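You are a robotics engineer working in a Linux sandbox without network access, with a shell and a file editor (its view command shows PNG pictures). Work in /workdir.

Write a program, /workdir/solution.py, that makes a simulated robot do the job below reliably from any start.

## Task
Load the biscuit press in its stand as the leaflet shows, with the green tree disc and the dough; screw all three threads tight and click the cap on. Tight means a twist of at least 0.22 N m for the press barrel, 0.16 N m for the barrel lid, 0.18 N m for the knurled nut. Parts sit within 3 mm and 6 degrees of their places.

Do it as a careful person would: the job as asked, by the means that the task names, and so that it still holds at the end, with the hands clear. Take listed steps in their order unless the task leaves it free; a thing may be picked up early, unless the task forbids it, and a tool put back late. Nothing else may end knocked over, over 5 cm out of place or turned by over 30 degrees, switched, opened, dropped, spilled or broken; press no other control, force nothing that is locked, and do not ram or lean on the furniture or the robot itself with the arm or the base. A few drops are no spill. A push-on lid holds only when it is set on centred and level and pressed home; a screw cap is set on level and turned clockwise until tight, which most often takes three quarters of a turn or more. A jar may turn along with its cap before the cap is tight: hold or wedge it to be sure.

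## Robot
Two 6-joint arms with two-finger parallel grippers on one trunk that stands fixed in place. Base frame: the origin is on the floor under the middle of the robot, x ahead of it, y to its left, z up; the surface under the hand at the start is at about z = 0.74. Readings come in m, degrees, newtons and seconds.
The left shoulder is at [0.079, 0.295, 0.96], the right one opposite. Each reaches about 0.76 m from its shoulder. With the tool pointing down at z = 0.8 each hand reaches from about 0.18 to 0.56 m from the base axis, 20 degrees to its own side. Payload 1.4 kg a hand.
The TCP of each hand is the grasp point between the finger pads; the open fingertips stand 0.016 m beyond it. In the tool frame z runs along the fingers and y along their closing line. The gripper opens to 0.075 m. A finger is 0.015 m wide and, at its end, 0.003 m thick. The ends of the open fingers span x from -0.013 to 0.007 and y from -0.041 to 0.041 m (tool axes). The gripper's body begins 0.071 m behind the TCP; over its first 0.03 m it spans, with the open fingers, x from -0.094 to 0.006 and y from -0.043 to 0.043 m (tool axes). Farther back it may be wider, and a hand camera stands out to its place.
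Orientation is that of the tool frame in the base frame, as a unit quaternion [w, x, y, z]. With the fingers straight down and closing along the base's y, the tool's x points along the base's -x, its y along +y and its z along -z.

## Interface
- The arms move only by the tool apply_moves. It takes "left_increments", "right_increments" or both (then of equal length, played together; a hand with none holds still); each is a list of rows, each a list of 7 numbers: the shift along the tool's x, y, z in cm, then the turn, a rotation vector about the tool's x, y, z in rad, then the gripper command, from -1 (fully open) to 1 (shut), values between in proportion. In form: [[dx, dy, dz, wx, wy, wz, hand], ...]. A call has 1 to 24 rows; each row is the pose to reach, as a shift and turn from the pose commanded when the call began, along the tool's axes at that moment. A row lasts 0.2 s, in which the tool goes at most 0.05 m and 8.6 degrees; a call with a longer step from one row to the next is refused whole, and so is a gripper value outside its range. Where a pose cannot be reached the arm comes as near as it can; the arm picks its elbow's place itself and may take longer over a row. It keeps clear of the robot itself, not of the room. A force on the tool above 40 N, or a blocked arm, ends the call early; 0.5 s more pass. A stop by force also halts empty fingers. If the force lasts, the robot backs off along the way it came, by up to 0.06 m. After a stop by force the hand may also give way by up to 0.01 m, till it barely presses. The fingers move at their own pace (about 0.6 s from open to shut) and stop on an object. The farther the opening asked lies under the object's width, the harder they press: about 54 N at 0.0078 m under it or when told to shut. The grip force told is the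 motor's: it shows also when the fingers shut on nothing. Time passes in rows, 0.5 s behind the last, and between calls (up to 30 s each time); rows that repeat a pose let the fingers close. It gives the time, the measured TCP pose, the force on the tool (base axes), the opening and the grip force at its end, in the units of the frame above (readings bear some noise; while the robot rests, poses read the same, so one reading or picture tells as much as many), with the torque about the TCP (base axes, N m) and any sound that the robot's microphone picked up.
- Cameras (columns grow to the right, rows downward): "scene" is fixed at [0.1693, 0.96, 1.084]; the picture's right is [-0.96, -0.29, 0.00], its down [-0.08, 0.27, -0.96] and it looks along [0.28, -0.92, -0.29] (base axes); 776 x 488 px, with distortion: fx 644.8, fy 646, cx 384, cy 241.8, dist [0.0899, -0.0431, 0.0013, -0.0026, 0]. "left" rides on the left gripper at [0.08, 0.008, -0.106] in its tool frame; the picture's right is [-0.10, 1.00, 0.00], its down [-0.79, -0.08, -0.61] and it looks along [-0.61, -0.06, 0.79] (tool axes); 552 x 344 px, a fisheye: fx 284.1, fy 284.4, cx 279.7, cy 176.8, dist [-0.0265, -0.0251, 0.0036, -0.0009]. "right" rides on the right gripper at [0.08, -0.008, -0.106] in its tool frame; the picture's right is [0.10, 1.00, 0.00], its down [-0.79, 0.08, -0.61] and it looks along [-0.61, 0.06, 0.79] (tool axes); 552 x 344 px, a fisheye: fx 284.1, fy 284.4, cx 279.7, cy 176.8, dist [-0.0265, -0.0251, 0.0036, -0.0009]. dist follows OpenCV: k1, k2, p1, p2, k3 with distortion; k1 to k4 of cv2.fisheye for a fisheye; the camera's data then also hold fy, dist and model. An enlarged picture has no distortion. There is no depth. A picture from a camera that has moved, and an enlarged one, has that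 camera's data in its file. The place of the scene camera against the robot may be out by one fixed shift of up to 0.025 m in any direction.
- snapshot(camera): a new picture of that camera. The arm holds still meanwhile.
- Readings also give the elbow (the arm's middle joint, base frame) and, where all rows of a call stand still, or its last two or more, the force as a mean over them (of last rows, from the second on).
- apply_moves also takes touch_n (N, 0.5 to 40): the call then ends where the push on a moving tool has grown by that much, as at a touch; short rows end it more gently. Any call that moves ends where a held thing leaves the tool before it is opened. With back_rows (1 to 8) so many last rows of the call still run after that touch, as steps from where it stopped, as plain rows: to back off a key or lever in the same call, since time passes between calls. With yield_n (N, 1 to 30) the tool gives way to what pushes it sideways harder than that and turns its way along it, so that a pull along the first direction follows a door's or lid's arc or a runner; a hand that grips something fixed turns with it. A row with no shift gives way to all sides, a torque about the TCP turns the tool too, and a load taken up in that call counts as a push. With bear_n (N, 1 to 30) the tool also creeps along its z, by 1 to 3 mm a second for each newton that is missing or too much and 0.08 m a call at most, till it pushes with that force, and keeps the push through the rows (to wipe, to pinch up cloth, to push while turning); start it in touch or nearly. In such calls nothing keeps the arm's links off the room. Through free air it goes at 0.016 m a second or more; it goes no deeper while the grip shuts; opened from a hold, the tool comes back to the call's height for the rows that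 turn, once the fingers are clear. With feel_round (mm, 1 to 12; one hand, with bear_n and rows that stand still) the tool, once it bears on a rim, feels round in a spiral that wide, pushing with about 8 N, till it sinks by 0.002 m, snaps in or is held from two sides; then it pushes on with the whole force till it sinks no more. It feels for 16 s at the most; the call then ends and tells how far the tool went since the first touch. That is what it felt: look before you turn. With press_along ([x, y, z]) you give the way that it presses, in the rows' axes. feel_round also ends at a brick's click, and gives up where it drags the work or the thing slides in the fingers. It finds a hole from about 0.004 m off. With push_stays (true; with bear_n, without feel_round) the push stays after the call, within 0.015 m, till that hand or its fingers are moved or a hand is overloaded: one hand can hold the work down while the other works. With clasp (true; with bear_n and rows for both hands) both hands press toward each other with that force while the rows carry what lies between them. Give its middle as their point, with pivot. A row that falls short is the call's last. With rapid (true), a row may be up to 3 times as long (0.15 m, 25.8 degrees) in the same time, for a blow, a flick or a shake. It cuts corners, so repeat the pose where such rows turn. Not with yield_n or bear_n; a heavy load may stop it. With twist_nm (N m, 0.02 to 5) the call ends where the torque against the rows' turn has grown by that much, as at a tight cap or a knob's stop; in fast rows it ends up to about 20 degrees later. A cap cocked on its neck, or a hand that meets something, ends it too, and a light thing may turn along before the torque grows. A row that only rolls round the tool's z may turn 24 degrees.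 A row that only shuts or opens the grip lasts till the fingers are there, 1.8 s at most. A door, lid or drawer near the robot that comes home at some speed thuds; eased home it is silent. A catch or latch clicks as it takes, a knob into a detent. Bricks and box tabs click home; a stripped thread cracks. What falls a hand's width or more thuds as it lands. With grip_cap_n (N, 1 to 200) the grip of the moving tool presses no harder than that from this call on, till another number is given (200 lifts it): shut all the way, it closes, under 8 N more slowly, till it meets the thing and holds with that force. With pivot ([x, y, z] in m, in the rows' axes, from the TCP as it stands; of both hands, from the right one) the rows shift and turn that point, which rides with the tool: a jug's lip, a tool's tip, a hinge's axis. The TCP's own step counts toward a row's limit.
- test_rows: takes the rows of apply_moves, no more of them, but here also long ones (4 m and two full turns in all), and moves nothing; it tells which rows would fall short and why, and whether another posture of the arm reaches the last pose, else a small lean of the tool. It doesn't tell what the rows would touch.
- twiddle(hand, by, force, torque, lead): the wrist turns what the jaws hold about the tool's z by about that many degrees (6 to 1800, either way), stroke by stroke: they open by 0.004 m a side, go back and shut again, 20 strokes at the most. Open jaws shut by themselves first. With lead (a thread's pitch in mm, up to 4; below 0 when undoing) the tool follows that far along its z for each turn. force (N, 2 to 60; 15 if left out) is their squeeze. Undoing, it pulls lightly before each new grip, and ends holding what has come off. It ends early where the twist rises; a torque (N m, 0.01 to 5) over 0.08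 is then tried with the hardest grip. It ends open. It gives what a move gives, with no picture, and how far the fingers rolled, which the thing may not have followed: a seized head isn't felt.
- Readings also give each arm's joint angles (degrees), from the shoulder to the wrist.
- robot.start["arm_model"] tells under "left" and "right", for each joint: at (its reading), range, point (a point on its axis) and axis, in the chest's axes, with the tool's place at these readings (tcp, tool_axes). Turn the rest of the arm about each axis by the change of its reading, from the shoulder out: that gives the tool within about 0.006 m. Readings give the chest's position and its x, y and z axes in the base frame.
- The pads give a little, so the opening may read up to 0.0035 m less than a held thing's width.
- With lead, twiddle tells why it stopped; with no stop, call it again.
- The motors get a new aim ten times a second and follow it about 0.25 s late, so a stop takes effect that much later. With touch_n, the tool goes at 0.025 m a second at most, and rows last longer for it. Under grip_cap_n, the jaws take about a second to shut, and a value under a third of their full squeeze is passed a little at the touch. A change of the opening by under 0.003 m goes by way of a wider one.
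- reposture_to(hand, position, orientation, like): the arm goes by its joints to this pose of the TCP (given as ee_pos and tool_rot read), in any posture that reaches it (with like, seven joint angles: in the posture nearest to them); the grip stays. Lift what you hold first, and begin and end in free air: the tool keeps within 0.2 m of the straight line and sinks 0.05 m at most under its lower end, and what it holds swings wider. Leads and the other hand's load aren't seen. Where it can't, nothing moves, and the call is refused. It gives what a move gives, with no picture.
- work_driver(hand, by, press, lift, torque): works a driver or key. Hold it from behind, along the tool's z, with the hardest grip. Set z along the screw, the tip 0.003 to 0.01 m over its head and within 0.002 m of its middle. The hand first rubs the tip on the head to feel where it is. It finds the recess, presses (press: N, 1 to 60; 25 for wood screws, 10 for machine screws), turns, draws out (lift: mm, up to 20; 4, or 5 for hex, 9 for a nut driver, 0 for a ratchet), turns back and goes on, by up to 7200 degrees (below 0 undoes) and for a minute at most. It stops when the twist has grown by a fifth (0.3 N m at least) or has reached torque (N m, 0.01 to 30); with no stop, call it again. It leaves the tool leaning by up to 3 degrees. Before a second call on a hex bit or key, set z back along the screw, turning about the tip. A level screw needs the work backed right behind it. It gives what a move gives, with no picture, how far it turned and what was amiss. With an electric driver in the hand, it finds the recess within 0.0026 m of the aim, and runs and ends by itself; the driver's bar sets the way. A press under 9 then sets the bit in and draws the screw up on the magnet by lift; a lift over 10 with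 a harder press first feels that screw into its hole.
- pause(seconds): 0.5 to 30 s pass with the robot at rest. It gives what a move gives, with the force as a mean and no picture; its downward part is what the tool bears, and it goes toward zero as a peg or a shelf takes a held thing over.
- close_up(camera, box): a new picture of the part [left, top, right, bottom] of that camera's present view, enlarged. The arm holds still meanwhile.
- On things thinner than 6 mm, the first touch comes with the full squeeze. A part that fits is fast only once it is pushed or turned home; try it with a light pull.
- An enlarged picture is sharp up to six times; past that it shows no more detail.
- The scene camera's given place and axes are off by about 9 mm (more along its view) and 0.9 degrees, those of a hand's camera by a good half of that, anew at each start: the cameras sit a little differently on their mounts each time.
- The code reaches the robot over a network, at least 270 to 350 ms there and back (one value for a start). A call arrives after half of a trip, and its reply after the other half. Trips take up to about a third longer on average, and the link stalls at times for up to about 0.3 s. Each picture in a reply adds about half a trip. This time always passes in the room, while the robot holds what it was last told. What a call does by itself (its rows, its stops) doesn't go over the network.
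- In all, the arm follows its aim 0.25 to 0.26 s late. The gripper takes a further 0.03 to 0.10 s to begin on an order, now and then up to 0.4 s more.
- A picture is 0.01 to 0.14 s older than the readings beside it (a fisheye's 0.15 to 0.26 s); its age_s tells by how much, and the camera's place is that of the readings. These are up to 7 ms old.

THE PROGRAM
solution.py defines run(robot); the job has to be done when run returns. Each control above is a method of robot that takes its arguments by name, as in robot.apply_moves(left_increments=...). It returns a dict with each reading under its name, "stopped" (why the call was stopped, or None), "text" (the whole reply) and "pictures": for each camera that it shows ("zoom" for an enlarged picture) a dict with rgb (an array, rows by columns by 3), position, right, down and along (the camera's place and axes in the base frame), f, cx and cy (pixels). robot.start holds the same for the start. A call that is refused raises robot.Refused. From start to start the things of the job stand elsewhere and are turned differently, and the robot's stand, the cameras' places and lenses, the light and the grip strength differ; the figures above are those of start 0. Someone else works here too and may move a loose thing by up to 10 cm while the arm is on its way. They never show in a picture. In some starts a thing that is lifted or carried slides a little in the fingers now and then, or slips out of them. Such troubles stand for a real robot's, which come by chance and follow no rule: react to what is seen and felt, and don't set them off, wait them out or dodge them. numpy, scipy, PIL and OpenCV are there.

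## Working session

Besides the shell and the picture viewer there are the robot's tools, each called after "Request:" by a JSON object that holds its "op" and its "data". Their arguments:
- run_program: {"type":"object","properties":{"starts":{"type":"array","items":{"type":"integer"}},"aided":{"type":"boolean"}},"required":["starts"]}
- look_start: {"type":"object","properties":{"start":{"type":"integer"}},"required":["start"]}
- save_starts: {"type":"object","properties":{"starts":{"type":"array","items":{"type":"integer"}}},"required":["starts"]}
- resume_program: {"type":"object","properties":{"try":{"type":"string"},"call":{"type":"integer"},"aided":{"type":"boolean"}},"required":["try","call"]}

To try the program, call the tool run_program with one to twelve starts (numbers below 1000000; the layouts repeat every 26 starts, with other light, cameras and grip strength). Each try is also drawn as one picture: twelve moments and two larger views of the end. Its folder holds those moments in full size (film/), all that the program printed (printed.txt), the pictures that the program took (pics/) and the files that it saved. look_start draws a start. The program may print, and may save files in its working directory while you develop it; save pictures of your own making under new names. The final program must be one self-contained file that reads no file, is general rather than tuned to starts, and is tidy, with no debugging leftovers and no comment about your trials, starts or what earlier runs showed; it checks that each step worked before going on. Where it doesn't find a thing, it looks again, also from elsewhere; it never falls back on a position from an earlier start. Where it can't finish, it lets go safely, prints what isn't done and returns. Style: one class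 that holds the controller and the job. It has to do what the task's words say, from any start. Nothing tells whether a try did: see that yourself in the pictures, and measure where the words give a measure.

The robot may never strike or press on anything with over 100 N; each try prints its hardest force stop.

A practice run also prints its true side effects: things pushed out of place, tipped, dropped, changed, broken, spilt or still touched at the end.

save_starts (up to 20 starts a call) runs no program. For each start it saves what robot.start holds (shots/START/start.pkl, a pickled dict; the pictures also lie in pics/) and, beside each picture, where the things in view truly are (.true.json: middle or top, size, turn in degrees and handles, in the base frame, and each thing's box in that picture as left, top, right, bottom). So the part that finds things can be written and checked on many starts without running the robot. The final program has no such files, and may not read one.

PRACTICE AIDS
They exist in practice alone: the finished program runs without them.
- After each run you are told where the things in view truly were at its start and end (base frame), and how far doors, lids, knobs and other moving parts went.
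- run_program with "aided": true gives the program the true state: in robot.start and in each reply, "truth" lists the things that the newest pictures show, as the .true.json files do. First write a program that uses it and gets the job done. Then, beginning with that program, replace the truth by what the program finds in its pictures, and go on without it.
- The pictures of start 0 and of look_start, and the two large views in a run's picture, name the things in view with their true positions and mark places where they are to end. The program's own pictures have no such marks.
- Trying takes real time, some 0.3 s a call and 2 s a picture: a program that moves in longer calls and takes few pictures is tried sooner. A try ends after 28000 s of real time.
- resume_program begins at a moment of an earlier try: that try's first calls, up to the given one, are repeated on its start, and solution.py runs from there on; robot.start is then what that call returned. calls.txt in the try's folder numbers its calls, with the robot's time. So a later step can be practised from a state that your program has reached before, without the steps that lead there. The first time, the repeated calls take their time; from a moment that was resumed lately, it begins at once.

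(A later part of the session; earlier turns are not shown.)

```bash
cd /workdir && cat src/a_geometry.py src/b_shapes.py
```

```text
"""Loads the biscuit press: ring, tree disc, barrel, dough, plunger, lid, finger bar, nut and cap.

Every part has a small mesh whose edges are fitted to close-ups from the hand cameras. One Kalman
filter turns these fits into the places of the parts and the errors of both arms. One hand works
while the other watches from the side. Lengths are in metres unless said otherwise, angles in
radians, and poses are 4 x 4 matrices (or stacks of them).
"""
from itertools import product
from types import SimpleNamespace as Record

import cv2
import numpy as np
from numpy.linalg import inv, norm
from scipy.spatial.transform import Rotation

MM, DEG = 1e-3, np.pi / 180
X, Y, Z = range(3)
HANDS = ("left", "right")
OTHER = {"left": "right", "right": "left"}
SIDE = {"left": -1, "right": 1}
TABLE = 0.74


# ------------------------------------------------------------------------------------------ poses

def shift(x, y, z):
    offset = np.stack(np.broadcast_arrays(x, y, z), -1)
    pose = np.tile(np.eye(4), offset.shape[:-1] + (1, 1))
    pose[..., :3, 3] = offset
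    return pose


def rise(z):
    return shift(0, 0, z)


def turn(axis, angle):
    pose = np.tile(np.eye(4), np.shape(angle) + (1, 1))
    i, j = (axis + 1) % 3, (axis + 2) % 3
    pose[..., i, i] = pose[..., j, j] = np.cos(angle)
    pose[..., j, i], pose[..., i, j] = np.sin(angle), -np.sin(angle)
    return pose


def as_pose(step):
    """The pose that a screw motion leads to, given as a shift and a rotation vector."""
    way, spin = np.array(step, float).reshape(2, 3)
    pose = shift(*way + np.cross(spin, way / 2 + np.cross(spin, way) / 6))
    pose[:3, :3] = cv2.Rodrigues(spin)[0]
    return pose


def as_step(pose):
    """The screw motion that leads to a pose."""
    place, spin = pose[..., :3, 3], Rotation.from_matrix(pose[..., :3, :3]).as_rotvec()
    return np.concatenate([place - np.cross(spin, place / 2 - np.cross(spin, place) / 12), spin], -1)


def straight(start, end, pace, turn_pace):
    """Poses that lead from one pose to another in even steps of at most these sizes."""
    step = as_step(inv(start) @ end)
    count = int(max(norm(step[:3]) / pace, norm(step[3:]) / turn_pace)) + 1
    return [start @ as_pose(step * k / count) for k in range(1, count)] + [end]


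def apply(pose, points):
    return np.asarray(points) @ pose[:3, :3].T + pose[:3, 3]


def adjoint(pose):
    """Maps a small step in a pose's own axes to the same motion about the origin."""
    out = np.kron(np.eye(2), pose[:3, :3])
    out[:3, 3:] = np.cross(pose[:3, 3], pose[:3, :3].T).T
    return out


def wrap(angle, period=2 * np.pi):
    return (angle + period / 2) % period - period / 2


def heading(vector):
    return np.arctan2(vector[..., Y], vector[..., X])


def lean(pose):
    return np.arccos(np.clip(pose[..., Z, Z], -1, 1))


def steps(start, end, pace):
    return np.linspace(start, end, int(abs(end - start) / pace) + 2)[1:]


def grid(*axes):
    return [values.ravel() for values in np.meshgrid(*axes, indexing="ij")]


# ------------------------------------------------------------------------------------------- arms

JOINT_AXES = (Z, Y, Y, Y, X, Z)
JOINT_ZEROS = np.array([0, 0, 0, 0, 90, 0]) * DEG
JOINT_LIMITS = np.array([[-100, -85, 22, -88, 8, -118], [125, 118, 172, 88, 172, 118]]) * DEG
LINKS = np.array([[20, 0, 0], [0, 0, 264], [-60, 0, 245], [0, 0, 74.1], [0, 0, 0], [44, 0, 166.2]]) * MM
PARKED = np.array([-15, -30, 115, 55, 90, 0]) * DEG
ARM_WEIGHTS = [(2, rise(0), 11.8), (3, rise(0), 7.8), (4, rise(0), 4.9), (6, shift(-0.044, 0, -0.1), 9.8)]
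FULL_OPENING = 0.075
PAD = shift(0.5 * MM, 0, 9 * MM)
# Sections of a finger in mm: z, back edge, inner face and outer face. Its front is flat.
FINGER = np.array([[-62, -94, 3.9, 24.6], [-50.4, -64.5, 3.2, 23.7], [-11.7, -29.8, 0.83, 7.54],
                   [1.7, -17.7, 0, 5.13], [15.5, -5.25, 0, 2.64]])
FINGER_FRONT = 6.1


def shoulder(hand):
    return np.array([0.06, -0.3 * SIDE[hand], 0.96])


def joint_signs(hand):
    return np.array([SIDE[hand], 1, 1, 1, SIDE[hand], SIDE[hand]])


def frames(hand, joints, flaws=None):
    """The frames of the six joints and of the tool; flaws are small errors ahead of each joint."""
    angles = (joints - JOINT_ZEROS) * joint_signs(hand)
    chain = [shift(*shoulder(hand))]
    for i, axis in enumerate(JOINT_AXES):
        if flaws is not None:
            chain[i] = chain[i] @ flaws[i]
        chain.append(chain[i] @ turn(axis, angles[..., i]) @ shift(*LINKS[i]))
    return chain


def solve_joints(hand, tool):
    """Inverse kinematics. A pose out of reach gives a stretched elbow, which is past its limit."""
    wrist = (tool @ np.append(-LINKS[5], 1))[..., :3] - shoulder(hand)
    swing = heading(wrist)
    local = turn(Z, -swing) @ tool
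    pitch = np.arctan2(local[..., X, Z], local[..., Z, Z])
    out = norm(wrist[..., :2], axis=-1) - LINKS[0, X] - LINKS[3, Z] * np.sin(pitch)
    up = wrist[..., Z] - LINKS[3, Z] * np.cos(pitch)
    upper, fore = norm(LINKS[1:3], axis=1)
    bend = np.arccos(np.clip((out ** 2 + up ** 2 - upper ** 2 - fore ** 2) / (2 * upper * fore), -1, 1))
    lift = np.arctan2(out, up) - np.arctan2(fore * np.sin(bend), upper + fore * np.cos(bend))
    elbow = bend - np.arctan2(LINKS[2, X], LINKS[2, Z])
    angles = [swing, lift, elbow, wrap(pitch - lift - elbow), -np.arcsin(np.clip(local[..., Y, Z], -1, 1)),
              np.arctan2(local[..., Y, X], local[..., Y, Y])]
    return np.stack(angles, -1) * joint_signs(hand) + JOINT_ZEROS


def joint_room(joints):
    """How far the nearest joint is from its limit."""
    return np.minimum(joints - JOINT_LIMITS[0], JOINT_LIMITS[1] - joints).min(-1)


def joint_loads(hand, joints, weights):
    """The torque on each joint from weights, each given as (frame, place in that frame, newtons)."""
    chain, loads = frames(hand, joints), np.zeros(np.shape(joints))
    for (i, axis), (link, place, weight) in product(enumerate(JOINT_AXES), weights):
        if link > i:
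            moment = np.cross((chain[link] @ place - chain[i])[..., :3, 3], [0, 0, -weight])
            loads[..., i] += (moment * chain[i][..., :3, axis]).sum(-1)
    return loads * joint_signs(hand)


def grip_pose(azimuth, pitch, height):
    """The tool in a part's frame, its pads on the part's axis and its fingers pitched from upright."""
    return rise(height) @ turn(Z, azimuth) @ turn(Y, np.pi - pitch) @ inv(PAD)


def backed_off(tool, share=1):
    """The pose from which a grip is approached, and to which the hand withdraws."""
    return rise(0.035 * share) @ tool @ rise(-0.035 * share)


def hand_balls(opening):
    """Balls (x, y, z, radius) that cover the gripper and its camera, in the tool's frame."""
    balls = []
    for z in (14, 8, 0, -10, -22, -35, -48, -60):
        back, inner, outer = (np.interp(z, FINGER[:, 0], FINGER[:, k]) for k in (1, 2, 3))
        radius = (outer - inner) / 2
        for x, side in product(np.linspace(back + radius, FINGER_FRONT - radius, 2 if z > 5 else 4), (-1, 1)):
            balls.append([x, side * (opening / MM / 2 + inner + radius), z, radius])
    balls += [[x, y, -72, 8] for x, y in product(range(-86, 0, 14), (-10, 0, 10))]
    balls += [[x, y, -86, 20] for x, y in product((-74, -44, -14), (-32, 0, 32))]
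    balls += [[-44, 0, z, 40] for z in (-115, -145, -175)]
    balls += [[15, 0, -119, 14], [50, 0, -119, 16], [89, -8, -118, 17], [89, 8, -118, 17]]
    return np.array(balls) * MM


def carried(frame, balls):
    return balls[:, :3] @ np.swapaxes(frame[..., :3, :3], -1, -2) + frame[..., None, :3, 3]


def arm_gaps(chain, tool_balls, solids):
    """The gaps from an arm with these frames to the table, to each solid and to its own upper arm."""
    forearm = np.array([[0, 0, z, 38] for z in range(-200, 1, 40)]) * MM
    wrist = np.array([[-35, 0, -37, 36], [-45, 0, 0, 40]]) * MM
    centres = [carried(chain[3], forearm), carried(chain[4], wrist), carried(chain[6], tool_balls)]
    room = clearance(np.concatenate(centres, -2), np.r_[forearm, wrist, tool_balls][:, 3], solids)
    own = clearance(carried(inv(chain[2]) @ chain[6], tool_balls), tool_balls[:, 3], [(np.eye(4), post(50, -300, 40))])
    return np.concatenate([room, own[..., 1:]], -1)


def arm_solids(chain):
    """Roomy solids round an arm that stands still."""
    return [(chain[2], post(60, -300, 55)), (chain[3], post(55, -290, 50)),
            (chain[4] @ shift(-0.025, 0, 0), block(70, 50, -80, 45, 40)),
            (chain[6] @ shift(-0.044, 0, 0), block(60, 72, -170, -40, 20)),
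            (chain[6] @ shift(-0.02, 0, 0), block(36, 62, -40, 25, 10)),
            (chain[6] @ shift(0.055, 0, 0), block(62, 30, -145, -92, 10))]


# ----------------------------------------------------------------------------------------- solids

def block(half_x, half_y, bottom, top, corner=1):
    """An upright block with rounded corners, given in mm."""
    return np.array([half_x, half_y, bottom, top, corner]) * MM


def post(radius, bottom, top):
    return block(radius, radius, bottom, top, radius)


def clearance(centres, radii, solids):
    """For each set of balls, its gap to the table and to each of the placed solids."""
    gaps = [(centres[..., Z] - TABLE - radii).min(-1)]
    points = centres.reshape(-1, 3).T.astype(np.float32)
    for pose, solid in solids:
        half_x, half_y, bottom, top, corner = solid.tolist()
        into = inv(pose).astype(np.float32)
        x, y, z = into[:3, :3] @ points + into[:3, 3:]
        x, y = np.abs(x) - half_x + corner, np.abs(y) - half_y + corner
        side = np.sqrt(np.maximum(x, 0) ** 2 + np.maximum(y, 0) ** 2) + np.minimum(np.maximum(x, y), 0) - corner
        up = np.abs(z - (bottom + top) / 2) - (top - bottom) / 2
        away = np.sqrt(np.maximum(side, 0) ** 2 + np.maximum(up, 0) ** 2) + np.minimum(np.maximum(side, up), 0)
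        gaps.append((away.reshape(centres.shape[:-1]) - radii).min(-1))
    return np.stack(gaps, -1)


# ----------------------------------------------------------------------- shapes, all given in mm

AROUND = np.arange(48) * 2 * np.pi / 48


def circle(radius, z):
    return np.c_[radius * np.cos(AROUND), radius * np.sin(AROUND), np.full(len(AROUND), z)]


def hexagon(apothem, z):
    return circle(apothem / np.cos(AROUND % (np.pi / 3) - np.pi / 6), z)


def mirrored(quarter, z):
    half = np.r_[quarter, quarter[::-1] * [-1, 1]]
    return np.c_[np.r_[half, -half], np.full(2 * len(half), z)]


def arc(x, y, radius, first, last, count):
    angles = np.linspace(first, last, count)
    return np.c_[x + radius * np.cos(angles), y + radius * np.sin(angles)]


def oblong(half_x, half_y, corner, z):
    return mirrored(arc(half_x - corner, half_y - corner, corner, 0, np.pi / 2, 12), z)


def bar_outline(inset, z):
    end = arc(46, 1.9, 9 - inset, 0, np.pi / 2, 6)
    return mirrored(np.r_[end, arc(0, 0, 18.9 - inset, np.arcsin((10.9 - inset) / (18.9 - inset)), 1.48, 6)], z)


def loft(rings, creases=(), opaque=True):
    """A mesh through the rings. Its edges show as outlines, at sharp corners and at the creases."""
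    points = np.array(rings) * MM
    count, size = points.shape[:2]
    points = points.reshape(-1, 3)
    here = np.arange(count * size).reshape(count, size)
    ahead = np.roll(here, -1, 1)
    normals = np.cross(points[ahead[1:]] - points[here[:-1]], points[here[1:]] - points[ahead[:-1]])
    normals /= norm(normals, axis=2, keepdims=True) + 1e-15
    level = np.abs(normals[..., Z]).min(1) > 0.9999
    normals[level] = np.sign(normals[level].sum(1, keepdims=True)) * [0, 0, 1]
    one = np.r_[normals[:-1], np.roll(normals, 1, 1)].reshape(-1, 3)
    other = np.r_[normals[1:], normals].reshape(-1, 3)
    sharp = (one * other).sum(1) < 0.6
    sharp[:(count - 2) * size] = np.repeat(np.isin(np.arange(1, count - 1), creases), size)
    edges = np.c_[np.r_[here[1:-1], here[:-1]].ravel(), np.r_[ahead[1:-1], here[1:]].ravel()]
    faces = np.c_[np.r_[here[:-1], here[:-1]].ravel(), np.r_[ahead[:-1], ahead[1:]].ravel(),
                  np.r_[ahead[1:], here[1:]].ravel()]
    return Record(edges=points[edges], one=one, other=other, sharp=sharp, faces=points[faces if opaque else faces[:0]])


def lathe(profile, creases=(), opaque=True):
    return loft([circle(radius, z) for radius, z in profile], creases, opaque)


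def puck(radius, height, bevel):
    return lathe([(0, 0), (radius - bevel, 0), (radius, bevel), (radius, height - bevel), (radius - bevel, height),
                  (0, height)])


def tapered_box(sections):
    """A mesh through rectangles, each given as (x0, x1, y0, y1, z)."""
    rings = [np.array([[x1, y0, z], [x1, y1, z], [x0, y1, z], [x0, y0, z]]) for x0, x1, y0, y1, z in sections]
    return loft([np.tile(rings[0].mean(0), (4, 1)), *rings, np.tile(rings[-1].mean(0), (4, 1))])


def joined(*meshes):
    return Record(**{key: np.concatenate([vars(mesh)[key] for mesh in meshes]) for key in vars(meshes[0])})


def fingers_mesh(opening):
    half = opening / MM / 2
    return joined(*(tapered_box([(back, FINGER_FRONT, *sorted([side * (half + inner), side * (half + outer)]), z)
                                 for z, back, inner, outer in FINGER]) for side in (-1, 1)))


PALM = tapered_box([(-94, 6, -43, 43, -100), (-94, 6, -70, 70, -58)])
DISC = puck(22.5, 5, 0.6)
MESHES = {
    "stand": loft([circle(0, 0), oblong(64.7, 64.7, 4.9, 0), oblong(68, 68, 8.2, 3.3), oblong(68, 68, 8.2, 22.1),
                   oblong(67.4, 67.4, 7.6, 23.4), oblong(66.1, 66.1, 6.3, 24), circle(45, 24), hexagon(30.05, 24),
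                   hexagon(28.67, 22.2), hexagon(28.67, 14), circle(0, 14)], creases=(7, 8, 9)),
    "ring": loft([circle(19, 3.6), circle(19, 0), hexagon(27.5, 0), hexagon(27.85, 1), hexagon(27.85, 18),
                  circle(24.7, 18), circle(23.4, 16.9), circle(23.4, 3.6), circle(19, 3.6), circle(19, 0)],
                 creases=(4, 5, 6, 8)),
    "disc": DISC, "heart": DISC, "star": DISC,
    "barrel": joined(lathe([(22.1, 70.4), (22.85, 70.4), (22.85, 77.1), (22.1, 77.1)], creases=(1, 2)),
                     lathe([(20, 0), (22.4, 0), (22.1, 90), (20.9, 90), (20.9, 80)], creases=(2, 3), opaque=False)),
    "dough": puck(18, 65, 2.7),
    "plunger": lathe([(0, 0), (18.4, 0), (19.4, 1), (19.4, 8), (18.9, 8.5), (4.95, 8.5), (4.95, 133), (3.6, 135),
                      (0, 135)]),
    "lid": lathe([(0, 0), (27.35, 0), (27.35, 12.8), (26.4, 14.7), (8.8, 14.7), (8.8, 34), (7.8, 35), (5.4, 35),
                  (5.4, 15), (0, 15)], creases=(7,)),
    "bar": loft([circle(9.5, 9), circle(9.5, 0), bar_outline(1, 0), bar_outline(0, 1.5), bar_outline(0, 7.5),
                 bar_outline(1, 9), circle(9.5, 9), circle(9.5, 0)], creases=(6,)),
    "nut": lathe([(9.4, 12), (9.4, 0), (15.3, 0), (16.2, 1), (16.2, 11), (15.3, 12), (9.4, 12), (9.4, 0)],
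                 creases=(5, 6)),
    "cap": lathe([(0, 0), (11.9, 0), (11.9, 11.9), (17.8, 11.9), (18.9, 14.2), (18.9, 22), (15, 26), (0, 26)]),
    "coaster": puck(44, 6, 1),
}
SOLIDS = {
    "stand": [block(68, 68, 0, 24, 8)], "ring": [post(29, 0, 18)],
    "disc": [post(22.5, 0, 5)], "heart": [post(22.5, 0, 5)], "star": [post(22.5, 0, 5)],
    "barrel": [post(22.8, 0, 90)], "dough": [post(18, 0, 65)], "plunger": [post(19.4, 0, 9), post(5, 0, 135)],
    "lid": [post(27.4, 0, 15), post(8.8, 0, 35)], "bar": [post(19, 0, 9), block(55, 11, 0, 9, 9)],
    "nut": [post(16.2, 0, 12)], "cap": [post(12, 0, 12), post(19, 12, 26)], "coaster": [post(44, 0, 6)],
    "disc rest": [block(115, 32, 0, 18)], "leaflet": [block(215, 193 - 48 * k, 0, 66 * k + 50) for k in range(4)],
}
ROBOT_BODY = [(np.eye(4), block(155, 435, 820, 885)), (np.eye(4), post(80, 0, 1600)),
              *((shift(*shoulder(hand)), post(70, -100, 50)) for hand in HANDS)]
HEIGHT = {name: max(solid[3] for solid in solids) for name, solids in SOLIDS.items()}
RADIUS = {name: norm(mesh.edges - [0, 0, HEIGHT[name] / 2], axis=2).max() for name, mesh in MESHES.items()}
```

```bash
cd /workdir && cat src/c_edges.py src/d_colours.py
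```

```text
# ----------------------------------------------------------------------- fitting meshes to edges

def project(points, shot):
    return points[..., :2] / points[..., 2:] * shot.focal + shot.centre


def fisheye(points, lens):
    off_axis = norm(points[..., :2], axis=-1, keepdims=True) + 1e-9
    angle = np.arctan2(off_axis, points[..., 2:])
    bent = angle * np.polyval([*lens["dist"][::-1], 1], np.minimum(angle, 1.3) ** 2)
    return points[..., :2] / off_axis * bent * [lens["f"], lens["fy"]] + [lens["cx"], lens["cy"]]


def shadow_cones(mesh, pose):
    """For each face turned to the camera, the planes round the space that it hides."""
    corners = apply(pose, mesh.faces)
    planes = np.cross(corners[:, [1, 2, 0]], corners[:, [2, 0, 1]])
    volume = (planes[:, 0] * corners[:, 0]).sum(1)
    facing = volume < -1e-14
    return (planes[facing] / volume[facing, None, None]).transpose(1, 0, 2).astype(np.float32)


def hidden(points, cones):
    a, b, c = cones @ points.T.astype(np.float32)
    return ((a >= 0) & (b >= 0) & (c >= 0) & (a + b + c > 1 + 0.7 * MM / points[:, Z])).any(0)


def outline(mesh, pose, shot, blockers=None, count=260):
    """Points along the edges of a mesh that show in a shot, with their pixels and outward normals."""
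    to_eye = inv(pose)[:3, 3] - mesh.edges[:, 0]
    one, other = (to_eye * mesh.one).sum(1) > 0, (to_eye * mesh.other).sum(1) > 0
    shown = np.flatnonzero((one != other) | (one & mesh.sharp))
    ends = apply(pose, mesh.edges[shown])
    ends[..., Z] = np.maximum(ends[..., Z], 0.02)
    along = np.diff(project(ends, shot), axis=1)[:, 0]
    length = norm(along, axis=1) + 1e-9
    total = np.cumsum(length)
    marks = np.arange(0.5, total[-1], max(2, total[-1] / count))
    k = np.searchsorted(total, marks)
    share = ((total[k] - marks) / length[k])[:, None]
    points = ends[k, 0] * share + ends[k, 1] * (1 - share)
    pixels = project(points, shot)
    normals = along[k, ::-1] * [1, -1] / length[k, None]
    outward = project(points + 1e-4 * (mesh.one + mesh.other)[shown[k]] @ pose[:3, :3].T, shot) - pixels
    normals[(outward * normals).sum(1) < 0] *= -1
    aside = np.c_[normals, np.zeros(len(k))] * points[:, 2:] / shot.focal
    seen = ((pixels > 4) & (pixels < np.array(shot.image.shape[1::-1]) - 5)).all(1)
    seen[seen] = ~hidden((points + 0.4 * aside)[seen], shadow_cones(mesh, pose))
    for offset in (-3, 3) if blockers is not None else ():
        seen[seen] = ~hidden((points + offset * aside)[seen], blockers)
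    return Record(points=apply(inv(pose), points[seen]), pixels=pixels[seen], normals=normals[seen])


def edge_peaks(image, line, reach):
    """Offsets and strengths of the four best edges across each point of an outline."""
    pitch = 0.5 if reach < 8 else 1
    offsets = np.arange(-reach - 1, reach + 1.01, pitch)
    profile = 0
    for slide in (-1.5, 0, 1.5):
        start = line.pixels + slide * line.normals[:, ::-1] * [1, -1]
        pixels = (start[:, None] + offsets[:, None] * line.normals[:, None]).astype(np.float32)
        profile += cv2.remap(image, pixels, None, cv2.INTER_CUBIC, borderMode=cv2.BORDER_REPLICATE) / 3
    slope = norm(profile[:, 2:] - profile[:, :-2], axis=2) / (2 * pitch)
    before, middle, after = slope[:, :-2], slope[:, 1:-1], slope[:, 2:]
    strength = np.where((middle >= before) & (middle > after), middle, 0)
    place = offsets[2:-2] + pitch / 2 * (before - after) / np.minimum(before - 2 * middle + after, -1e-6)
    best = np.argsort(-strength, 1)[:, :4]
    return np.take_along_axis(place, best, 1), np.take_along_axis(strength, best, 1)


def edge_maps(shot, cell):
    """Coarse maps of how well an edge runs in each of eight directions."""
    if cell not in shot.maps:
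        smooth = cv2.GaussianBlur(shot.image, (0, 0), 1)
        dx, dy = cv2.Sobel(smooth, -1, 1, 0) / 8, cv2.Sobel(smooth, -1, 0, 1) / 8
        xx, yy, xy = (dx * dx).sum(2), (dy * dy).sum(2), (dx * dy).sum(2)
        power = xx + yy + 1e-6
        shot.maps[cell] = []
        for angle in np.arange(8, dtype=np.float32) * np.pi / 4:
            match = np.clip(((xx - yy) * np.cos(angle) + 2 * xy * np.sin(angle)) / power, 0, 1)
            score = cv2.dilate(match * match * match * power / (power + 36), np.ones((2 * cell + 1,) * 2))
            shot.maps[cell].append(cv2.GaussianBlur(score, (0, 0), 0.7 * cell)[::cell, ::cell].copy())
    return shot.maps[cell]


def best_swing(line, shot, reach):
    """The turn about the camera, up to so many pixels, that lays an outline best on the edges, and
    how well it lies then."""
    cell = 4
    cells = int(reach / cell) + 1
    size = 2 * cells + 1
    votes = np.zeros((size, size), np.float32)
    direction = np.round(heading(line.normals) / (np.pi / 8)).astype(int) % 8
    for k, score in enumerate(edge_maps(shot, cell)):
        score = np.pad(score, cells + 1)
        for x, y in np.round(line.pixels[direction == k] / cell).astype(int) + 1:
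            votes += score[y:y + size, x:x + size]
    slide = (np.array(np.unravel_index(votes.argmax(), votes.shape))[::-1] - cells) * cell
    a, b = (np.append(line.pixels.mean(0) + offset - shot.centre, shot.focal) for offset in (0, slide))
    return as_pose([0, 0, 0, *np.cross(a, b) / norm(a) / norm(b)]), votes.max() / (len(direction) + 10)


def fit_edges(mesh, expected, spread, shot, blockers=None):
    """Fits a mesh near its expected pose in the camera's frame; spread is that pose's covariance.
    Where that leaves much room, the best of several starts is taken."""
    best = Record(pose=expected, score=0, surprise=0, line=outline(mesh, expected, shot, blockers))
    if len(best.line.points) < 25:
        return best
    slopes = pixel_slopes(best.line, expected, shot)
    doubt = 3.5 * np.sqrt((slopes @ spread * slopes).sum(1).max())
    reaches = np.maximum([16, 8, 4, 3], 1.4 * MM * shot.focal / norm(expected[:3, 3]))
    draws = np.random.default_rng(0).multivariate_normal(np.zeros(6), 2 * spread, 8)
    for draw in [np.zeros(6), *np.c_[draws, -draws].reshape(-1, 6)][:int(doubt / 4) + 1]:
        pose = expected @ as_pose(draw)
        line = outline(mesh, pose, shot, blockers)
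        if doubt > 12 and len(line.points):
            pose = best_swing(line, shot, min(doubt, 250))[0] @ pose
        fit = refine(mesh, pose, expected, inv(spread), shot, blockers, reaches[int(doubt < 8):])
        if fit and fit.score - fit.surprise / 300 > best.score - best.surprise / 300:
            best = fit
        if best.score > 0.68:
            break
    return best


def refine(mesh, pose, expected, prior, shot, blockers, reaches):
    """Draws a mesh's outline onto the edges within so many pixels, ever more narrowly."""
    for reach in reaches:
        line = outline(mesh, pose, shot, blockers)
        if len(line.points) < 25:
            return None
        places, strength = edge_peaks(shot.image, line, reach)
        quality = strength ** 2 / (strength ** 2 + 9) * np.sqrt(strength / (strength.max(1, keepdims=True) + 1e-6))
        for width in reach * np.array([0.7, 0.5, 0.35, 0.25, 0.2, 0.2]):
            moved = ((project(apply(pose, line.points), shot) - line.pixels) * line.normals).sum(1)
            misses = places - moved[:, None]
            weights = quality / (1 + (misses / width) ** 2) ** 2
            chosen = np.arange(len(moved)), weights.argmax(1)
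            slopes = pixel_slopes(line, pose, shot)
            weighted = slopes.T * weights[chosen] * 0.2 / width ** 2
            pull = weighted @ misses[chosen] - prior @ as_step(inv(expected) @ pose)
            pose = pose @ as_pose(np.linalg.solve(weighted @ slopes + prior, pull))
    step = as_step(inv(expected) @ pose)
    return Record(pose=pose, score=weights[chosen].mean(), line=line, weights=weights[chosen], step=step,
                  information=weighted @ slopes, surprise=step @ prior @ step)


def pixel_slopes(line, pose, shot):
    """How far each outline point moves along its normal, in pixels, for a small step of the pose."""
    points = apply(pose, line.points)
    slope = np.c_[line.normals, -(line.normals * points[:, :2]).sum(1) / points[:, Z]] * shot.focal / points[:, 2:]
    slope = slope @ pose[:3, :3]
    return np.c_[slope, np.cross(line.points, slope)]



# ----------------------------------------------------------------------- spotting things by colour

def paint(hue, saturation, value, height=0, radius=0, tilts=(0,)):
    """What a thing looks like: ranges of colour (degrees, per cent) in a patch round a point of its
    axis (mm), and the tilts (degrees) at which it may rest."""
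    return Record(hue=hue, saturation=saturation, value=value, spot=np.array([0, 0, height]) * MM, radius=radius * MM,
                  tilts=np.array(tilts) * DEG)


BLUISH = paint((180, 240), (7, 50), (25, 95))
TABLE_RGB = np.array([102, 115, 128], np.float32)
TABLE_PAINT = paint((195, 225), (13, 28), (42, 58))
PAINTS = {
    "stand": paint((15, 50), (7, 24), (52, 85), 20, 75),
    "heart": paint((-20, 15), (25, 55), (45, 130), 4, 22),
    "star": paint((34, 60), (50, 100), (55, 130), 4, 22),
    "disc": paint((105, 160), (25, 75), (25, 90), 4, 22),
    "lid": paint((-12, 10), (48, 100), (25, 110), 14, 28),
    "coaster": paint((0, 70), (0, 16), (64, 130), 5, 44),
    "dough": paint((32, 50), (28, 56), (40, 130), 33, 25, tilts=(0, 90)),
    "nut": paint((32, 56), (48, 100), (20, 110), 7, 17),
    "cap": paint((0, 360), (0, 22), (8, 33), 17, 19),
    "bar": paint((0, 360), (0, 22), (8, 33), 6, 28),
    "plunger": paint((0, 70), (0, 16), (58, 130), 6, 19),
    "barrel": paint((-35, 14), (11, 70), (22, 62), 75, 24),
    "ring": paint((0, 360), (0, 12), (40, 130), 14, 31),
}
CELL = 4 * MM
CELLS = np.stack(np.meshgrid(np.arange(0.05, 0.95, CELL), np.arange(-0.75, 0.75, CELL), TABLE), -1)[:, :, 0]


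def as_hsv(rgb):
    return cv2.cvtColor(rgb / np.float32(255), cv2.COLOR_RGB2HSV) * np.float32([1, 100, 100])


def painted(hsv, colour):
    hue, saturation, value = np.moveaxis(hsv, -1, 0)
    return ((((hue - colour.hue[0]) % 360 <= colour.hue[1] - colour.hue[0]) | (saturation < 4))
            & (saturation == np.clip(saturation, *colour.saturation)) & (value == np.clip(value, *colour.value)))


def balanced(rgb, free):
    """A picture with light and colour cast taken out, so that the table looks the same all over."""
    rgb = rgb.astype(np.float32)
    even = cv2.morphologyEx(rgb.sum(2), cv2.MORPH_GRADIENT, np.ones((7, 7))) < 0.1 * rgb.sum(2)
    table = np.dstack([rgb, np.ones_like(free)]) * (painted(as_hsv(rgb), BLUISH) & even & free)[..., None]
    local = cv2.GaussianBlur(table, (0, 0), 25) + 0.03 * table.mean((0, 1)) + 1e-6 * np.float32([*TABLE_RGB, 1])
    return rgb * TABLE_RGB * local[..., 3:] / local[..., :3]


def cover(view, patches):
    """Masks out of a wide view the hull of each set of points."""
    mask = np.zeros(view.free.shape, np.uint8)
    for pixels in fisheye(apply(inv(view.camera), patches), view.lens):
        cv2.fillConvexPoly(mask, cv2.convexHull(pixels.round().astype(np.int32)), 1)
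    view.free &= cv2.dilate(mask, np.ones((7, 7))) == 0


def from_above(view, masks, height=0):
    """Masks of a wide view, laid out on the cells of a plane this high above the table."""
    pixels = fisheye(apply(inv(view.camera) @ rise(height), CELLS), view.lens).astype(np.float32)
    return [cv2.remap((mask & view.free).astype(np.float32), pixels, None, cv2.INTER_LINEAR) for mask in masks]


def share(cells, zone):
    return cv2.filter2D(cells, -1, zone / zone.sum())


def colour_spots(view, name):
    """Points, best first, where a wide view has a patch of a thing's colour and size on the table."""
    colour = PAINTS[name]
    mine, table, free = from_above(view, [painted(view.hsv, colour), painted(view.hsv, TABLE_PAINT), True],
                                   colour.spot[Z])
    reach = int((colour.radius + 0.045) / CELL)
    away = np.hypot(*np.mgrid[-reach:reach + 1, -reach:reach + 1]) * CELL - colour.radius
    around = (away > 0.012) & (away < 0.045)
    score = share(mine, away < 0) - 1.5 * share(mine, around) / (share(free, around) + 0.01)
    score *= np.clip(3 * share(table, around) / (share(free, around) + 0.1) - 0.3, 0, 1)
    score = cv2.GaussianBlur(score, (0, 0), 1)
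    peaks = (score > (0.06 if name == "barrel" else 0.2)) & (score == cv2.dilate(score, np.ones((reach, reach))))
    return (CELLS + colour.spot)[peaks][np.argsort(-score[peaks])]


def resting_poses(name, floors, eye, spot):
    """The ways in which a thing may rest with its coloured patch on the ray from an eye to a spot."""
    colour = PAINTS[name]
    for tilt, floor in product(colour.tilts, floors):
        period = {"stand": 180, "bar": 180, "ring": 60}.get(name, 360 if np.sin(tilt) > 0.01 else 1)
        for yaw in np.arange(0, period, 10) * DEG:
            pose = turn(Z, yaw) @ turn(Y, tilt)
            pose = rise(TABLE + floor - apply(pose, MESHES[name].edges)[..., Z].min()) @ pose
            mark = apply(pose, colour.spot)
            yield shift(*eye + (spot - eye) * (mark - eye)[Z] / (spot - eye)[Z] - mark) @ pose


def leaflet_pose(bare):
    """Where the leaflet's easel stands: a notch of its width in the far side of the bare table."""
    bare, best = bare.astype(np.float32), (-np.inf, None)
    down, across = np.mgrid[-70:71, -70:71] * CELL
    for yaw in np.arange(-150, -29, 4) * DEG:
        x, y = np.abs(across * np.cos(yaw) + down * np.sin(yaw)), down * np.cos(yaw) - across * np.sin(yaw)
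        score = (share(bare, (x < 0.21) & (y < 0) & (y > -0.03)) - 2 * share(bare, (x < 0.21) & (y > 0) & (y < 0.08))
                 + share(bare, (x > 0.21) & (x < 0.25) & (y > 0) & (y < 0.08)))
        if score.max() > best[0]:
            best = score.max(), shift(*CELLS.reshape(-1, 3)[score.argmax()]) @ turn(Z, yaw) @ shift(0, 0.193, 0)
    return best[1]
```

```bash
cd /workdir && cat src/e_state.py src/f_seeing.py src/g_finding.py
```

```text
# ---------------------------------------------------------------------------------------- the job

FRICTION = np.array([0.27, 0.15, 0.37, 0.38, 0.25, 0.33]) * DEG
FRICTION_BY_LOAD = np.array([0, 0.05, 0, 0, 0, 0]) * DEG
STIFFNESS = np.array([80, 80, 80, 10, 10, 10])
PLAY = 0.06 * DEG


def doubts(across, along, tilt, spin=0.01):
    """Standard deviations of a pose, given in mm and degrees."""
    return np.array([across * MM, across * MM, along * MM, tilt * DEG, tilt * DEG, spin * DEG])


def part(width, grip, pitches, gates, seat, lead=0, period=10, yaw=0):
    """How a part is held and where it goes, in mm and degrees. The grip's height is above the part's
    foot, the other heights are those of that foot above the table. At each gate the part is lined up
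    with a guide just above one height, then lowered to another. It looks the same after each period."""
    return Record(width=width * MM, grip=grip * MM, pitches=np.array(pitches) * DEG, seat=seat * MM, lead=lead * MM,
                  gates=[Record(guide=guide, mouth=mouth * MM, end=end * MM) for guide, mouth, end in gates],
                  period=period * DEG, yaw=yaw * DEG, opening=min((width + 22) * MM, FULL_OPENING))


PARTS = {
    "ring": part(56, 15, (35, 43, 25, 49, 15, 5), [("stand", 24, 18.5)], 14, period=60),
    "disc": part(45, 9, (35, 45, 25, 52, 15, 5), [("ring", 33, 32.5)], 18),
    "barrel": part(45, 50, (50, 58, 42, 66, 34), [("ring", 32, 30.7)], 23.2, lead=3),
    "dough": part(34, 60, (45, 55, 35, 65, 25, 75, 15), [("barrel", 114, 70)], 23),
    "plunger": part(10, 75, (55, 65, 45, 75, 35), [("barrel", 113, 89)], 88),
    "lid": part(17.6, 27, (52, 56, 48), [("plunger", 223, 124), ("barrel", 113, 110.8)], 103.3, lead=3),
    "bar": part(37.8, 11, (48, 51, 44), [("plunger", 223, 149), ("lid", 139, 121)], 118.3, period=180, yaw=90),
    "nut": part(32, 12, (48, 51, 44), [("plunger", 223, 149), ("lid", 139, 133.3)], 127.3, lead=2),
    "cap": part(38, 19, (45, 52, 38), [("plunger", 223, 212.5)], 210.5),
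}
SLIDE = np.array([3 * MM, 0.2 * MM, 3 * MM, 0.4 * DEG, 4 * DEG, 0.4 * DEG])


class PressLoader:
    def __init__(self, robot):
        self.robot, self.reply = robot, robot.start
        self.value, self.parent, self.slot = {}, {}, {}
        self.spread = np.zeros((0, 0))
        self.things, self.arms = [], {}
        self.bare = np.zeros(CELLS.shape[:2], bool)
        self.random = np.random.default_rng(0)
        for hand in HANDS:
            lens, tool = robot.start["pictures"][hand], self.read_tool(hand)
            mount = inv(tool) @ self.read_camera(lens)
            self.arms[hand] = Record(lens=lens, mount=mount, command=tool, joints=solve_joints(hand, tool), jaw=-1.0)
            for i, axis in enumerate(JOINT_AXES):
                doubt = doubts(0.7, 0.7, 0.2, 0.2)
                doubt[3 + axis] = (1.2 if i < 3 else 3.5) * DEG
                self.assume((hand, i), np.eye(4), doubt)
            self.assume((hand, "camera"), mount, doubts(4.5, 5.5, 0.4, 0.4), hand)
            self.assume((hand, "sag"), np.array([0, 3, 3, 30, 20, 0]) * DEG / 100,
                        np.array([1, 4, 4, 12, 12, 10]) * DEG / 100)
            self.assume((hand, "play"), np.zeros(6), np.full(6, PLAY))

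    # ------------------------------------------------------------------------------- readings

    def read_tool(self, hand):
        pose = shift(*self.reply[hand + "_ee_pos"])
        pose[:3, :3] = Rotation.from_quat(np.roll(self.reply[hand + "_tool_rot"], -1)).as_matrix()
        return pose

    @staticmethod
    def read_camera(picture):
        pose = shift(*picture["position"])
        pose[:3, :3] = Rotation.from_matrix(np.c_[picture["right"], picture["down"], picture["along"]]).as_matrix()
        return pose

    def opening(self, hand):
        return self.reply[hand + "_grip_width"]

    def note_tool(self, hand, tool):
        """Takes in a reading of the tool; the joints' play is forgotten as they move."""
        arm, joints = self.arms[hand], solve_joints(hand, tool)
        kept, slot = np.exp(-np.abs(joints - arm.joints).max() / (8 * DEG)), self.slot[hand, "play"]
        self.value[hand, "play"] *= kept
        self.spread[slot] *= kept
        self.spread[:, slot] *= kept
        self.loosen((hand, "play"), np.full(6, PLAY * np.sqrt(1 - kept ** 2)))
        arm.joints = joints

    # ----------------------------------------------------------------------------- the filter

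    def assume(self, name, value, doubt, parent=None):
        """Starts a pose, or a vector of six, anew."""
        if name not in self.slot:
            self.slot[name] = slice(len(self.spread), len(self.spread) + 6)
            self.spread = np.pad(self.spread, (0, 6))
        if name in SOLIDS and name not in self.things:
            self.things.append(name)
        self.value[name], self.parent[name] = value, parent
        self.spread[self.slot[name]] = self.spread[:, self.slot[name]] = 0
        self.loosen(name, doubt)

    def forget(self, name):
        self.value[name], self.parent[name] = self.pose(name), None
        self.things.remove(name)

    def loosen(self, name, doubt):
        """Adds doubt in the axes of what carries a thing: about the pads, else about its own foot."""
        value, axes = self.value[name], np.eye(6)
        if value.ndim == 2:
            gripped = name in PARTS and self.parent[name] in HANDS
            axes = adjoint(inv(value) @ (PAD if gripped else shift(*value[:3, 3])))
        self.spread[self.slot[name], self.slot[name]] += axes * doubt ** 2 @ axes.T

    def true_frames(self, hand, joints):
        give = self.value[hand, "sag"] * joint_loads(hand, joints, ARM_WEIGHTS) + self.value[hand, "play"]
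        return frames(hand, joints + give, [self.value[hand, i] for i in range(6)])

    def joints_for(self, hand, tool):
        """The joint readings at which the tool truly has this pose."""
        joints = wanted = solve_joints(hand, tool)
        for _ in range(4):
            joints = joints + wanted - solve_joints(hand, self.true_frames(hand, joints)[6])
        return joints

    def locate(self, name):
        """A pose in the base frame, and how it moves with the filter's state."""
        slopes = np.zeros((6, len(self.spread)))
        if name is None:
            return np.eye(4), slopes
        if name in HANDS:
            joints = self.arms[name].joints
            chain, screws = self.true_frames(name, joints), slopes[:, self.slot[name, "play"]]
            for i, (axis, sign) in enumerate(zip(JOINT_AXES, joint_signs(name))):
                slopes[:, self.slot[name, i]] = motion = adjoint(chain[i])
                screws[:, i] = sign * motion[:, 3 + axis]
            slopes[:, self.slot[name, "sag"]] = screws * joint_loads(name, joints, ARM_WEIGHTS)
            return chain[6], slopes
        pose, slopes = self.locate(self.parent[name])
        pose = pose @ self.value[name]
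        slopes[:, self.slot[name]] = adjoint(pose)
        return pose, slopes

    def pose(self, name):
        return self.locate(name)[0]

    def middle(self, name):
        return apply(self.pose(name), [0, 0, HEIGHT[name] / 2])

    def relative(self, origin, name):
        """A pose in another's frame, and how it steps in its own axes with the filter's state."""
        (base, base_slopes), (pose, slopes) = self.locate(origin), self.locate(name)
        return inv(base) @ pose, adjoint(inv(pose)) @ (slopes - base_slopes)

    def attach(self, name, parent, doubt):
        """From now on the thing moves with a hand, with the stand or (None) not at all."""
        self.value[name], slopes = self.relative(parent, name)
        self.parent[name] = parent
        self.spread[self.slot[name]] = slopes @ self.spread
        self.spread[:, self.slot[name]] = self.spread @ slopes.T
        self.loosen(name, doubt)

    def learn(self, slopes, spread, step, information):
        """Updates the state from a pose that had this spread and was then refined by this step."""
        gain = np.linalg.solve(spread, slopes @ self.spread).T
        self.spread -= gain @ (spread - inv(inv(spread) + information)) @ gain.T
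        self.spread = (self.spread + self.spread.T) / 2
        for name, value in self.value.items():
            change = gain[self.slot[name]] @ step
            self.value[name] = value + change if value.ndim == 1 else value @ as_pose(change)

    # --------------------------------------------------------------------------------- seeing

    def close_up(self, hand, box):
        picture = self.robot.close_up(camera=hand, box=[int(edge) for edge in box])["pictures"]["zoom"]
        tool = self.read_camera(picture) @ inv(self.arms[hand].mount)
        self.note_tool(hand, tool)
        return Record(hand=hand, tool=tool, rgb=picture["rgb"], focal=picture["f"], maps={},
                      centre=np.array([picture["cx"], picture["cy"]]) - 0.5,
                      image=cv2.GaussianBlur(picture["rgb"].astype(np.float32), (0, 0), 0.7),
                      fingers={side: fingers_mesh(self.opening(side)) for side in HANDS})

    def snap(self, hand, point, radius):
        """A close-up of a ball round a point."""
        lens = self.arms[hand].lens
        local = apply(inv(self.pose((hand, "camera"))), point)
        half = np.clip(lens["f"] * radius / norm(local), 46, 165)
        middle = np.clip(fisheye(local, lens), half, np.array(lens["rgb"].shape[1::-1]) - 1 - half)
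        return self.close_up(hand, [*middle - half, *middle + half])

    def blockers(self, shot, name, pose):
        """The shadows of all that may hide a thing at this pose in the camera's frame."""
        eye = inv(self.pose((shot.hand, "camera")))
        meshes = []
        for hand in HANDS:
            tool = eye @ self.pose(hand)
            meshes += [(PALM, tool)] + [(shot.fingers[hand], tool)] * (hand != name)
        if name not in HANDS:
            target = apply(pose, [0, 0, HEIGHT[name] / 2])
            for other in self.things:
                if other != name and other in MESHES:
                    place = eye @ self.pose(other)
                    middle = apply(place, [0, 0, HEIGHT[other] / 2])
                    if norm(middle - target * norm(middle) / norm(target)) < RADIUS[name] + RADIUS[other]:
                        meshes.append((MESHES[other], place))
        return np.concatenate([shadow_cones(*mesh) for mesh in meshes], 1)

    def match(self, shot, name):
        """Fits a thing, or a hand's fingers, where the filter expects it in a shot."""
        pose, slopes = self.relative((shot.hand, "camera"), name)
        ray = inv(pose)[:3, 3]
        spread = slopes @ self.spread @ slopes.T + np.diag(doubts(0.15, 0.2, 0.2, 0.2) ** 2)
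        spread[:3, :3] += np.outer(ray, ray) * (0.002 if name in ("stand", *HANDS) else 0.008) ** 2
        mesh = shot.fingers[name] if name in HANDS else MESHES[name]
        fit = fit_edges(mesh, pose, spread, shot, self.blockers(shot, name, pose))
        fit.slopes, fit.spread = slopes, spread
        return fit

    def observe(self, shot, name, least=0.33):
        """Learns from a thing in a shot, and tells whether it was seen where it was expected."""
        fit = self.match(shot, name)
        if fit.score < least or fit.surprise > 40:
            return False
        if name == "stand" and norm(fit.step[:3]) > 0.012:
            # After a long step the filter's slopes are stale, so the shot is fitted once more.
            self.learn(fit.slopes, fit.spread, fit.step, 0)
            return self.observe(shot, name, least)
        self.learn(fit.slopes, fit.spread, fit.step, fit.information)
        return True

    def look(self, hand, names, point=None, radius=None):
        """Takes a close-up, by default of the last thing named, and gives the names of those seen."""
        if point is None:
            point, radius = self.middle(names[-1]), RADIUS[names[-1]] + 0.025
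        shot = self.snap(hand, point, radius)
        return [name for name in names if self.observe(shot, name)]

    def viewpoints(self, hand, point, distances, elevations, ignore=(), rolls=(0,)):
        """Postures from which a hand's camera has a point in plain view between the open fingers."""
        swing, distance, elevation, roll, nod = grid(np.arange(-70, 71, 14) * DEG, distances,
                                                     np.array(elevations) * DEG, np.array(rolls) * DEG,
                                                     np.array([6, 18]) * DEG)
        azimuth = heading(point - shoulder(hand)) + swing
        mount = self.value[hand, "camera"]
        squint = np.arctan2(-mount[X, Z], mount[Z, Z]) - nod
        eye = shift(*point) @ turn(Z, azimuth) @ turn(Y, np.pi / 2 + elevation) @ rise(-distance)
        joints = self.joints_for(hand, eye @ turn(Z, roll) @ turn(Y, squint) @ shift(*-mount[:3, 3]))
        k = np.flatnonzero(joint_room(joints) > 4 * DEG)
        k = k[self.gaps(hand, joints[k]).min(-1) > 0.03]
        sight = point + (eye[k, None, :3, 3] - point) * np.linspace(0.25, 0.9, 12)[:, None]
        free = clearance(sight, 0, self.obstacles(hand, ignore))[:, 1:].min(-1)
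        return Record(joints=joints[k], azimuth=azimuth[k], swing=swing[k], elevation=elevation[k],
                      distance=distance[k], roll=roll[k], nod=nod[k], blocked=np.clip(1 - free / 0.025, 0, 3))

    def view(self, hand, point, distance, elevation, swing=0, roll=0, ignore=()):
        """Brings a camera as near as it can to looking at a point in the given way (in degrees)."""
        views = self.viewpoints(hand, point, distance + np.array([0, 0.05, 0.12, 0.2]), range(15, 76, 12), ignore,
                                sorted({0, roll}))
        cost = (np.abs(views.swing - swing * DEG) + np.abs(views.elevation - elevation * DEG) + views.blocked
                + np.abs(views.roll - roll * DEG) + 4 * views.distance - views.nod / 2)
        return any(self.travel(hand, views.joints[k]) for k in np.argsort(cost)[:3])

    # -------------------------------------------------------------------------------- finding

    def missing(self):
        return [name for name in ("stand", *PARTS) if name not in self.things]

    def mounted(self):
        return ["stand"] + [name for name in PARTS if self.parent.get(name) == "stand"]

    def overview(self, hand):
        """A wide view from a hand's camera, with the hand itself masked out."""
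        rgb = self.robot.snapshot(camera=hand)["pictures"][hand]["rgb"]
        view = Record(camera=self.pose((hand, "camera")), lens=self.arms[hand].lens, free=rgb.max(2) > 8)
        cover(view, apply(self.pose(hand), np.r_[fingers_mesh(self.opening(hand)).faces, PALM.faces]))
        view.hsv = as_hsv(balanced(rgb, view.free))
        return view

    def in_sight(self, hand, view, point, name):
        """Whether a wide view would show a thing plainly if it stood at this point."""
        local = apply(inv(view.camera), point)
        patch = cv2.getRectSubPix(np.pad(view.free, 1).astype(np.uint8), (25, 25), tuple(fisheye(local, view.lens)))
        sight = np.linspace(point, view.camera[:3, 3], 30)[2:]
        return norm(local) < 0.8 and patch.all() and clearance(sight, 0, self.obstacles(hand, [name])).min() > 5 * MM

    def recognise(self, hand, name, spot):
        """Takes a close-up of a spot and tries a thing there in all the ways that it may rest."""
        shot, eye = self.snap(hand, spot, RADIUS[name] + 0.045), self.pose((hand, "camera"))
        floors = {HEIGHT["disc rest"] * (MESHES[name] is DISC), 0} | {
            HEIGHT[base] for base in ("coaster", "disc rest", "stand") if base in self.things
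            and clearance(spot[None] * [1, 1, 0] + [0, 0, TABLE], 0.02, [(self.pose(base), SOLIDS[base][0])])[1] < 0}
        poses, ranks, fits = list(resting_poses(name, floors, eye[:3, 3], spot)), [], {}
        blockers = self.blockers(shot, name, inv(eye) @ poses[0])
        for pose in poses:
            line = outline(MESHES[name], inv(eye) @ pose, shot, blockers, 130)
            reach = 0.035 * shot.focal / norm(spot - eye[:3, 3])
            ranks.append(best_swing(line, shot, reach)[1] if len(line.points) else 0)
        doubt = doubts(12, 1.5 if len(floors) > 1 else 0.3, 0.1, 5)
        for k in np.argsort(ranks)[-3:]:
            self.assume(name, poses[k], doubt)
            fits[k] = self.match(shot, name)
        self.assume(name, poses[max(fits, key=lambda k: fits[k].score)], doubt)
        if self.observe(shot, name, 0.38):
            return True
        self.forget(name)
        return False

    def scan(self, hand, names=tuple(PAINTS)):
        """Looks over the table: finds things that are not yet known, and notices those that have gone."""
        view = self.overview(hand)
        for name in [name for name in names if name in self.things]:
            spot = apply(self.pose(name), PAINTS[name].spot)
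            if (name not in self.mounted() and self.in_sight(hand, view, spot, name)
                    and (norm(colour_spots(view, name) - spot, axis=1) > 0.02).all() and not self.look(hand, [name])):
                self.forget(name)
            else:
                cover(view, [apply(self.pose(name), MESHES[name].edges[:, 0])])
        for name in [name for name in names if name not in self.things]:
            spots = [spot for spot in colour_spots(view, name)[:5] if self.in_sight(hand, view, spot, name)]
            if any(self.recognise(hand, name, spot) for spot in spots[:2]):
                cover(view, [apply(self.pose(name), MESHES[name].edges[:, 0])])
        if "heart" in self.things and "star" in self.things:
            heart, star = self.middle("heart")[:2], self.middle("star")[:2]
            self.assume("disc rest", shift(*(heart + star) / 2, TABLE) @ turn(Z, heading(heart - star)), np.zeros(6))
        return from_above(view, [painted(view.hsv, TABLE_PAINT)])[0] > 0.5

    def calibrate(self, hand):
        """Finds how the camera sits from the fingers' outlines, and the arm's errors from the stand."""
        self.view(hand, np.array([0.47, -0.05 * SIDE[hand], TABLE]), 0.45, 51)
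        seen = 0
        for opening, least in ((30, 0.6), (55, 0.6), (20, 0.55), (45, 0.5), (10, 0.45), (35, 0.4)):
            if seen < 2:
                self.set_jaws(hand, opening * MM)
                seen += self.observe(self.snap(hand, apply(self.pose(hand), [0, 0, -0.02]), 0.055), hand, least)
        self.set_jaws(hand, FULL_OPENING)
        seen = 0
        for style in ((0.45, 51, 0, 0), (0.3, 40, 35, -30), (0.28, 65, 0, 30), (0.3, 40, -35, 30), (0.4, 60, 20, 0)) * 2:
            guess = np.array([0.45, 0, TABLE]) + self.random.normal(0, [0.06, 0.1, 0])
            if "stand" not in self.things:
                self.scan(hand, ["stand"])
            if "stand" not in self.things:
                self.view(hand, guess, 0.45, 55)
            elif seen < 4 and self.view(hand, self.middle("stand"), *style, ignore=["stand"]):
                seen += len(self.look(hand, ["stand"], self.middle("stand"), 0.125 if seen else 0.17))
        if seen < 2:
            raise RuntimeError("the stand was not found")

    def survey(self):
        for hand in HANDS:
            self.park(OTHER[hand])
            self.calibrate(hand)
            for x, y, distance, elevation in ((0.55, 0.08, 0.48, 51), (0.38, 0.38, 0.42, 63), (0.28, 0.08, 0.42, 63)):
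                if self.view(hand, np.array([x, -y * SIDE[hand], TABLE]), distance, elevation):
                    self.bare |= self.scan(hand)
        self.assume("leaflet", leaflet_pose(self.bare), np.zeros(6))

    def search(self):
        """Looks for missing parts: first where they were last, then ever farther and from other sides."""
        for tried in range(16):
            if not self.missing():
                return
            name = self.missing()[0]
            last = self.value[name][:3, 3] if name in self.value else np.array([0.45, 0, 0])
            point = np.clip(last + self.random.normal(0, 0.025 * tried, 3), [0.25, -0.5, TABLE], [0.7, 0.5, TABLE])
            hand = HANDS[int((point[Y] < 0) != (tried % 3 == 2))]
            self.park(OTHER[hand])
            if self.view(hand, point, 0.35, 63 - 15 * (tried % 2), self.random.normal(0, 30) * (tried > 0)):
                self.scan(hand)
        if self.missing():
            raise RuntimeError("not found: " + ", ".join(self.missing()))
```

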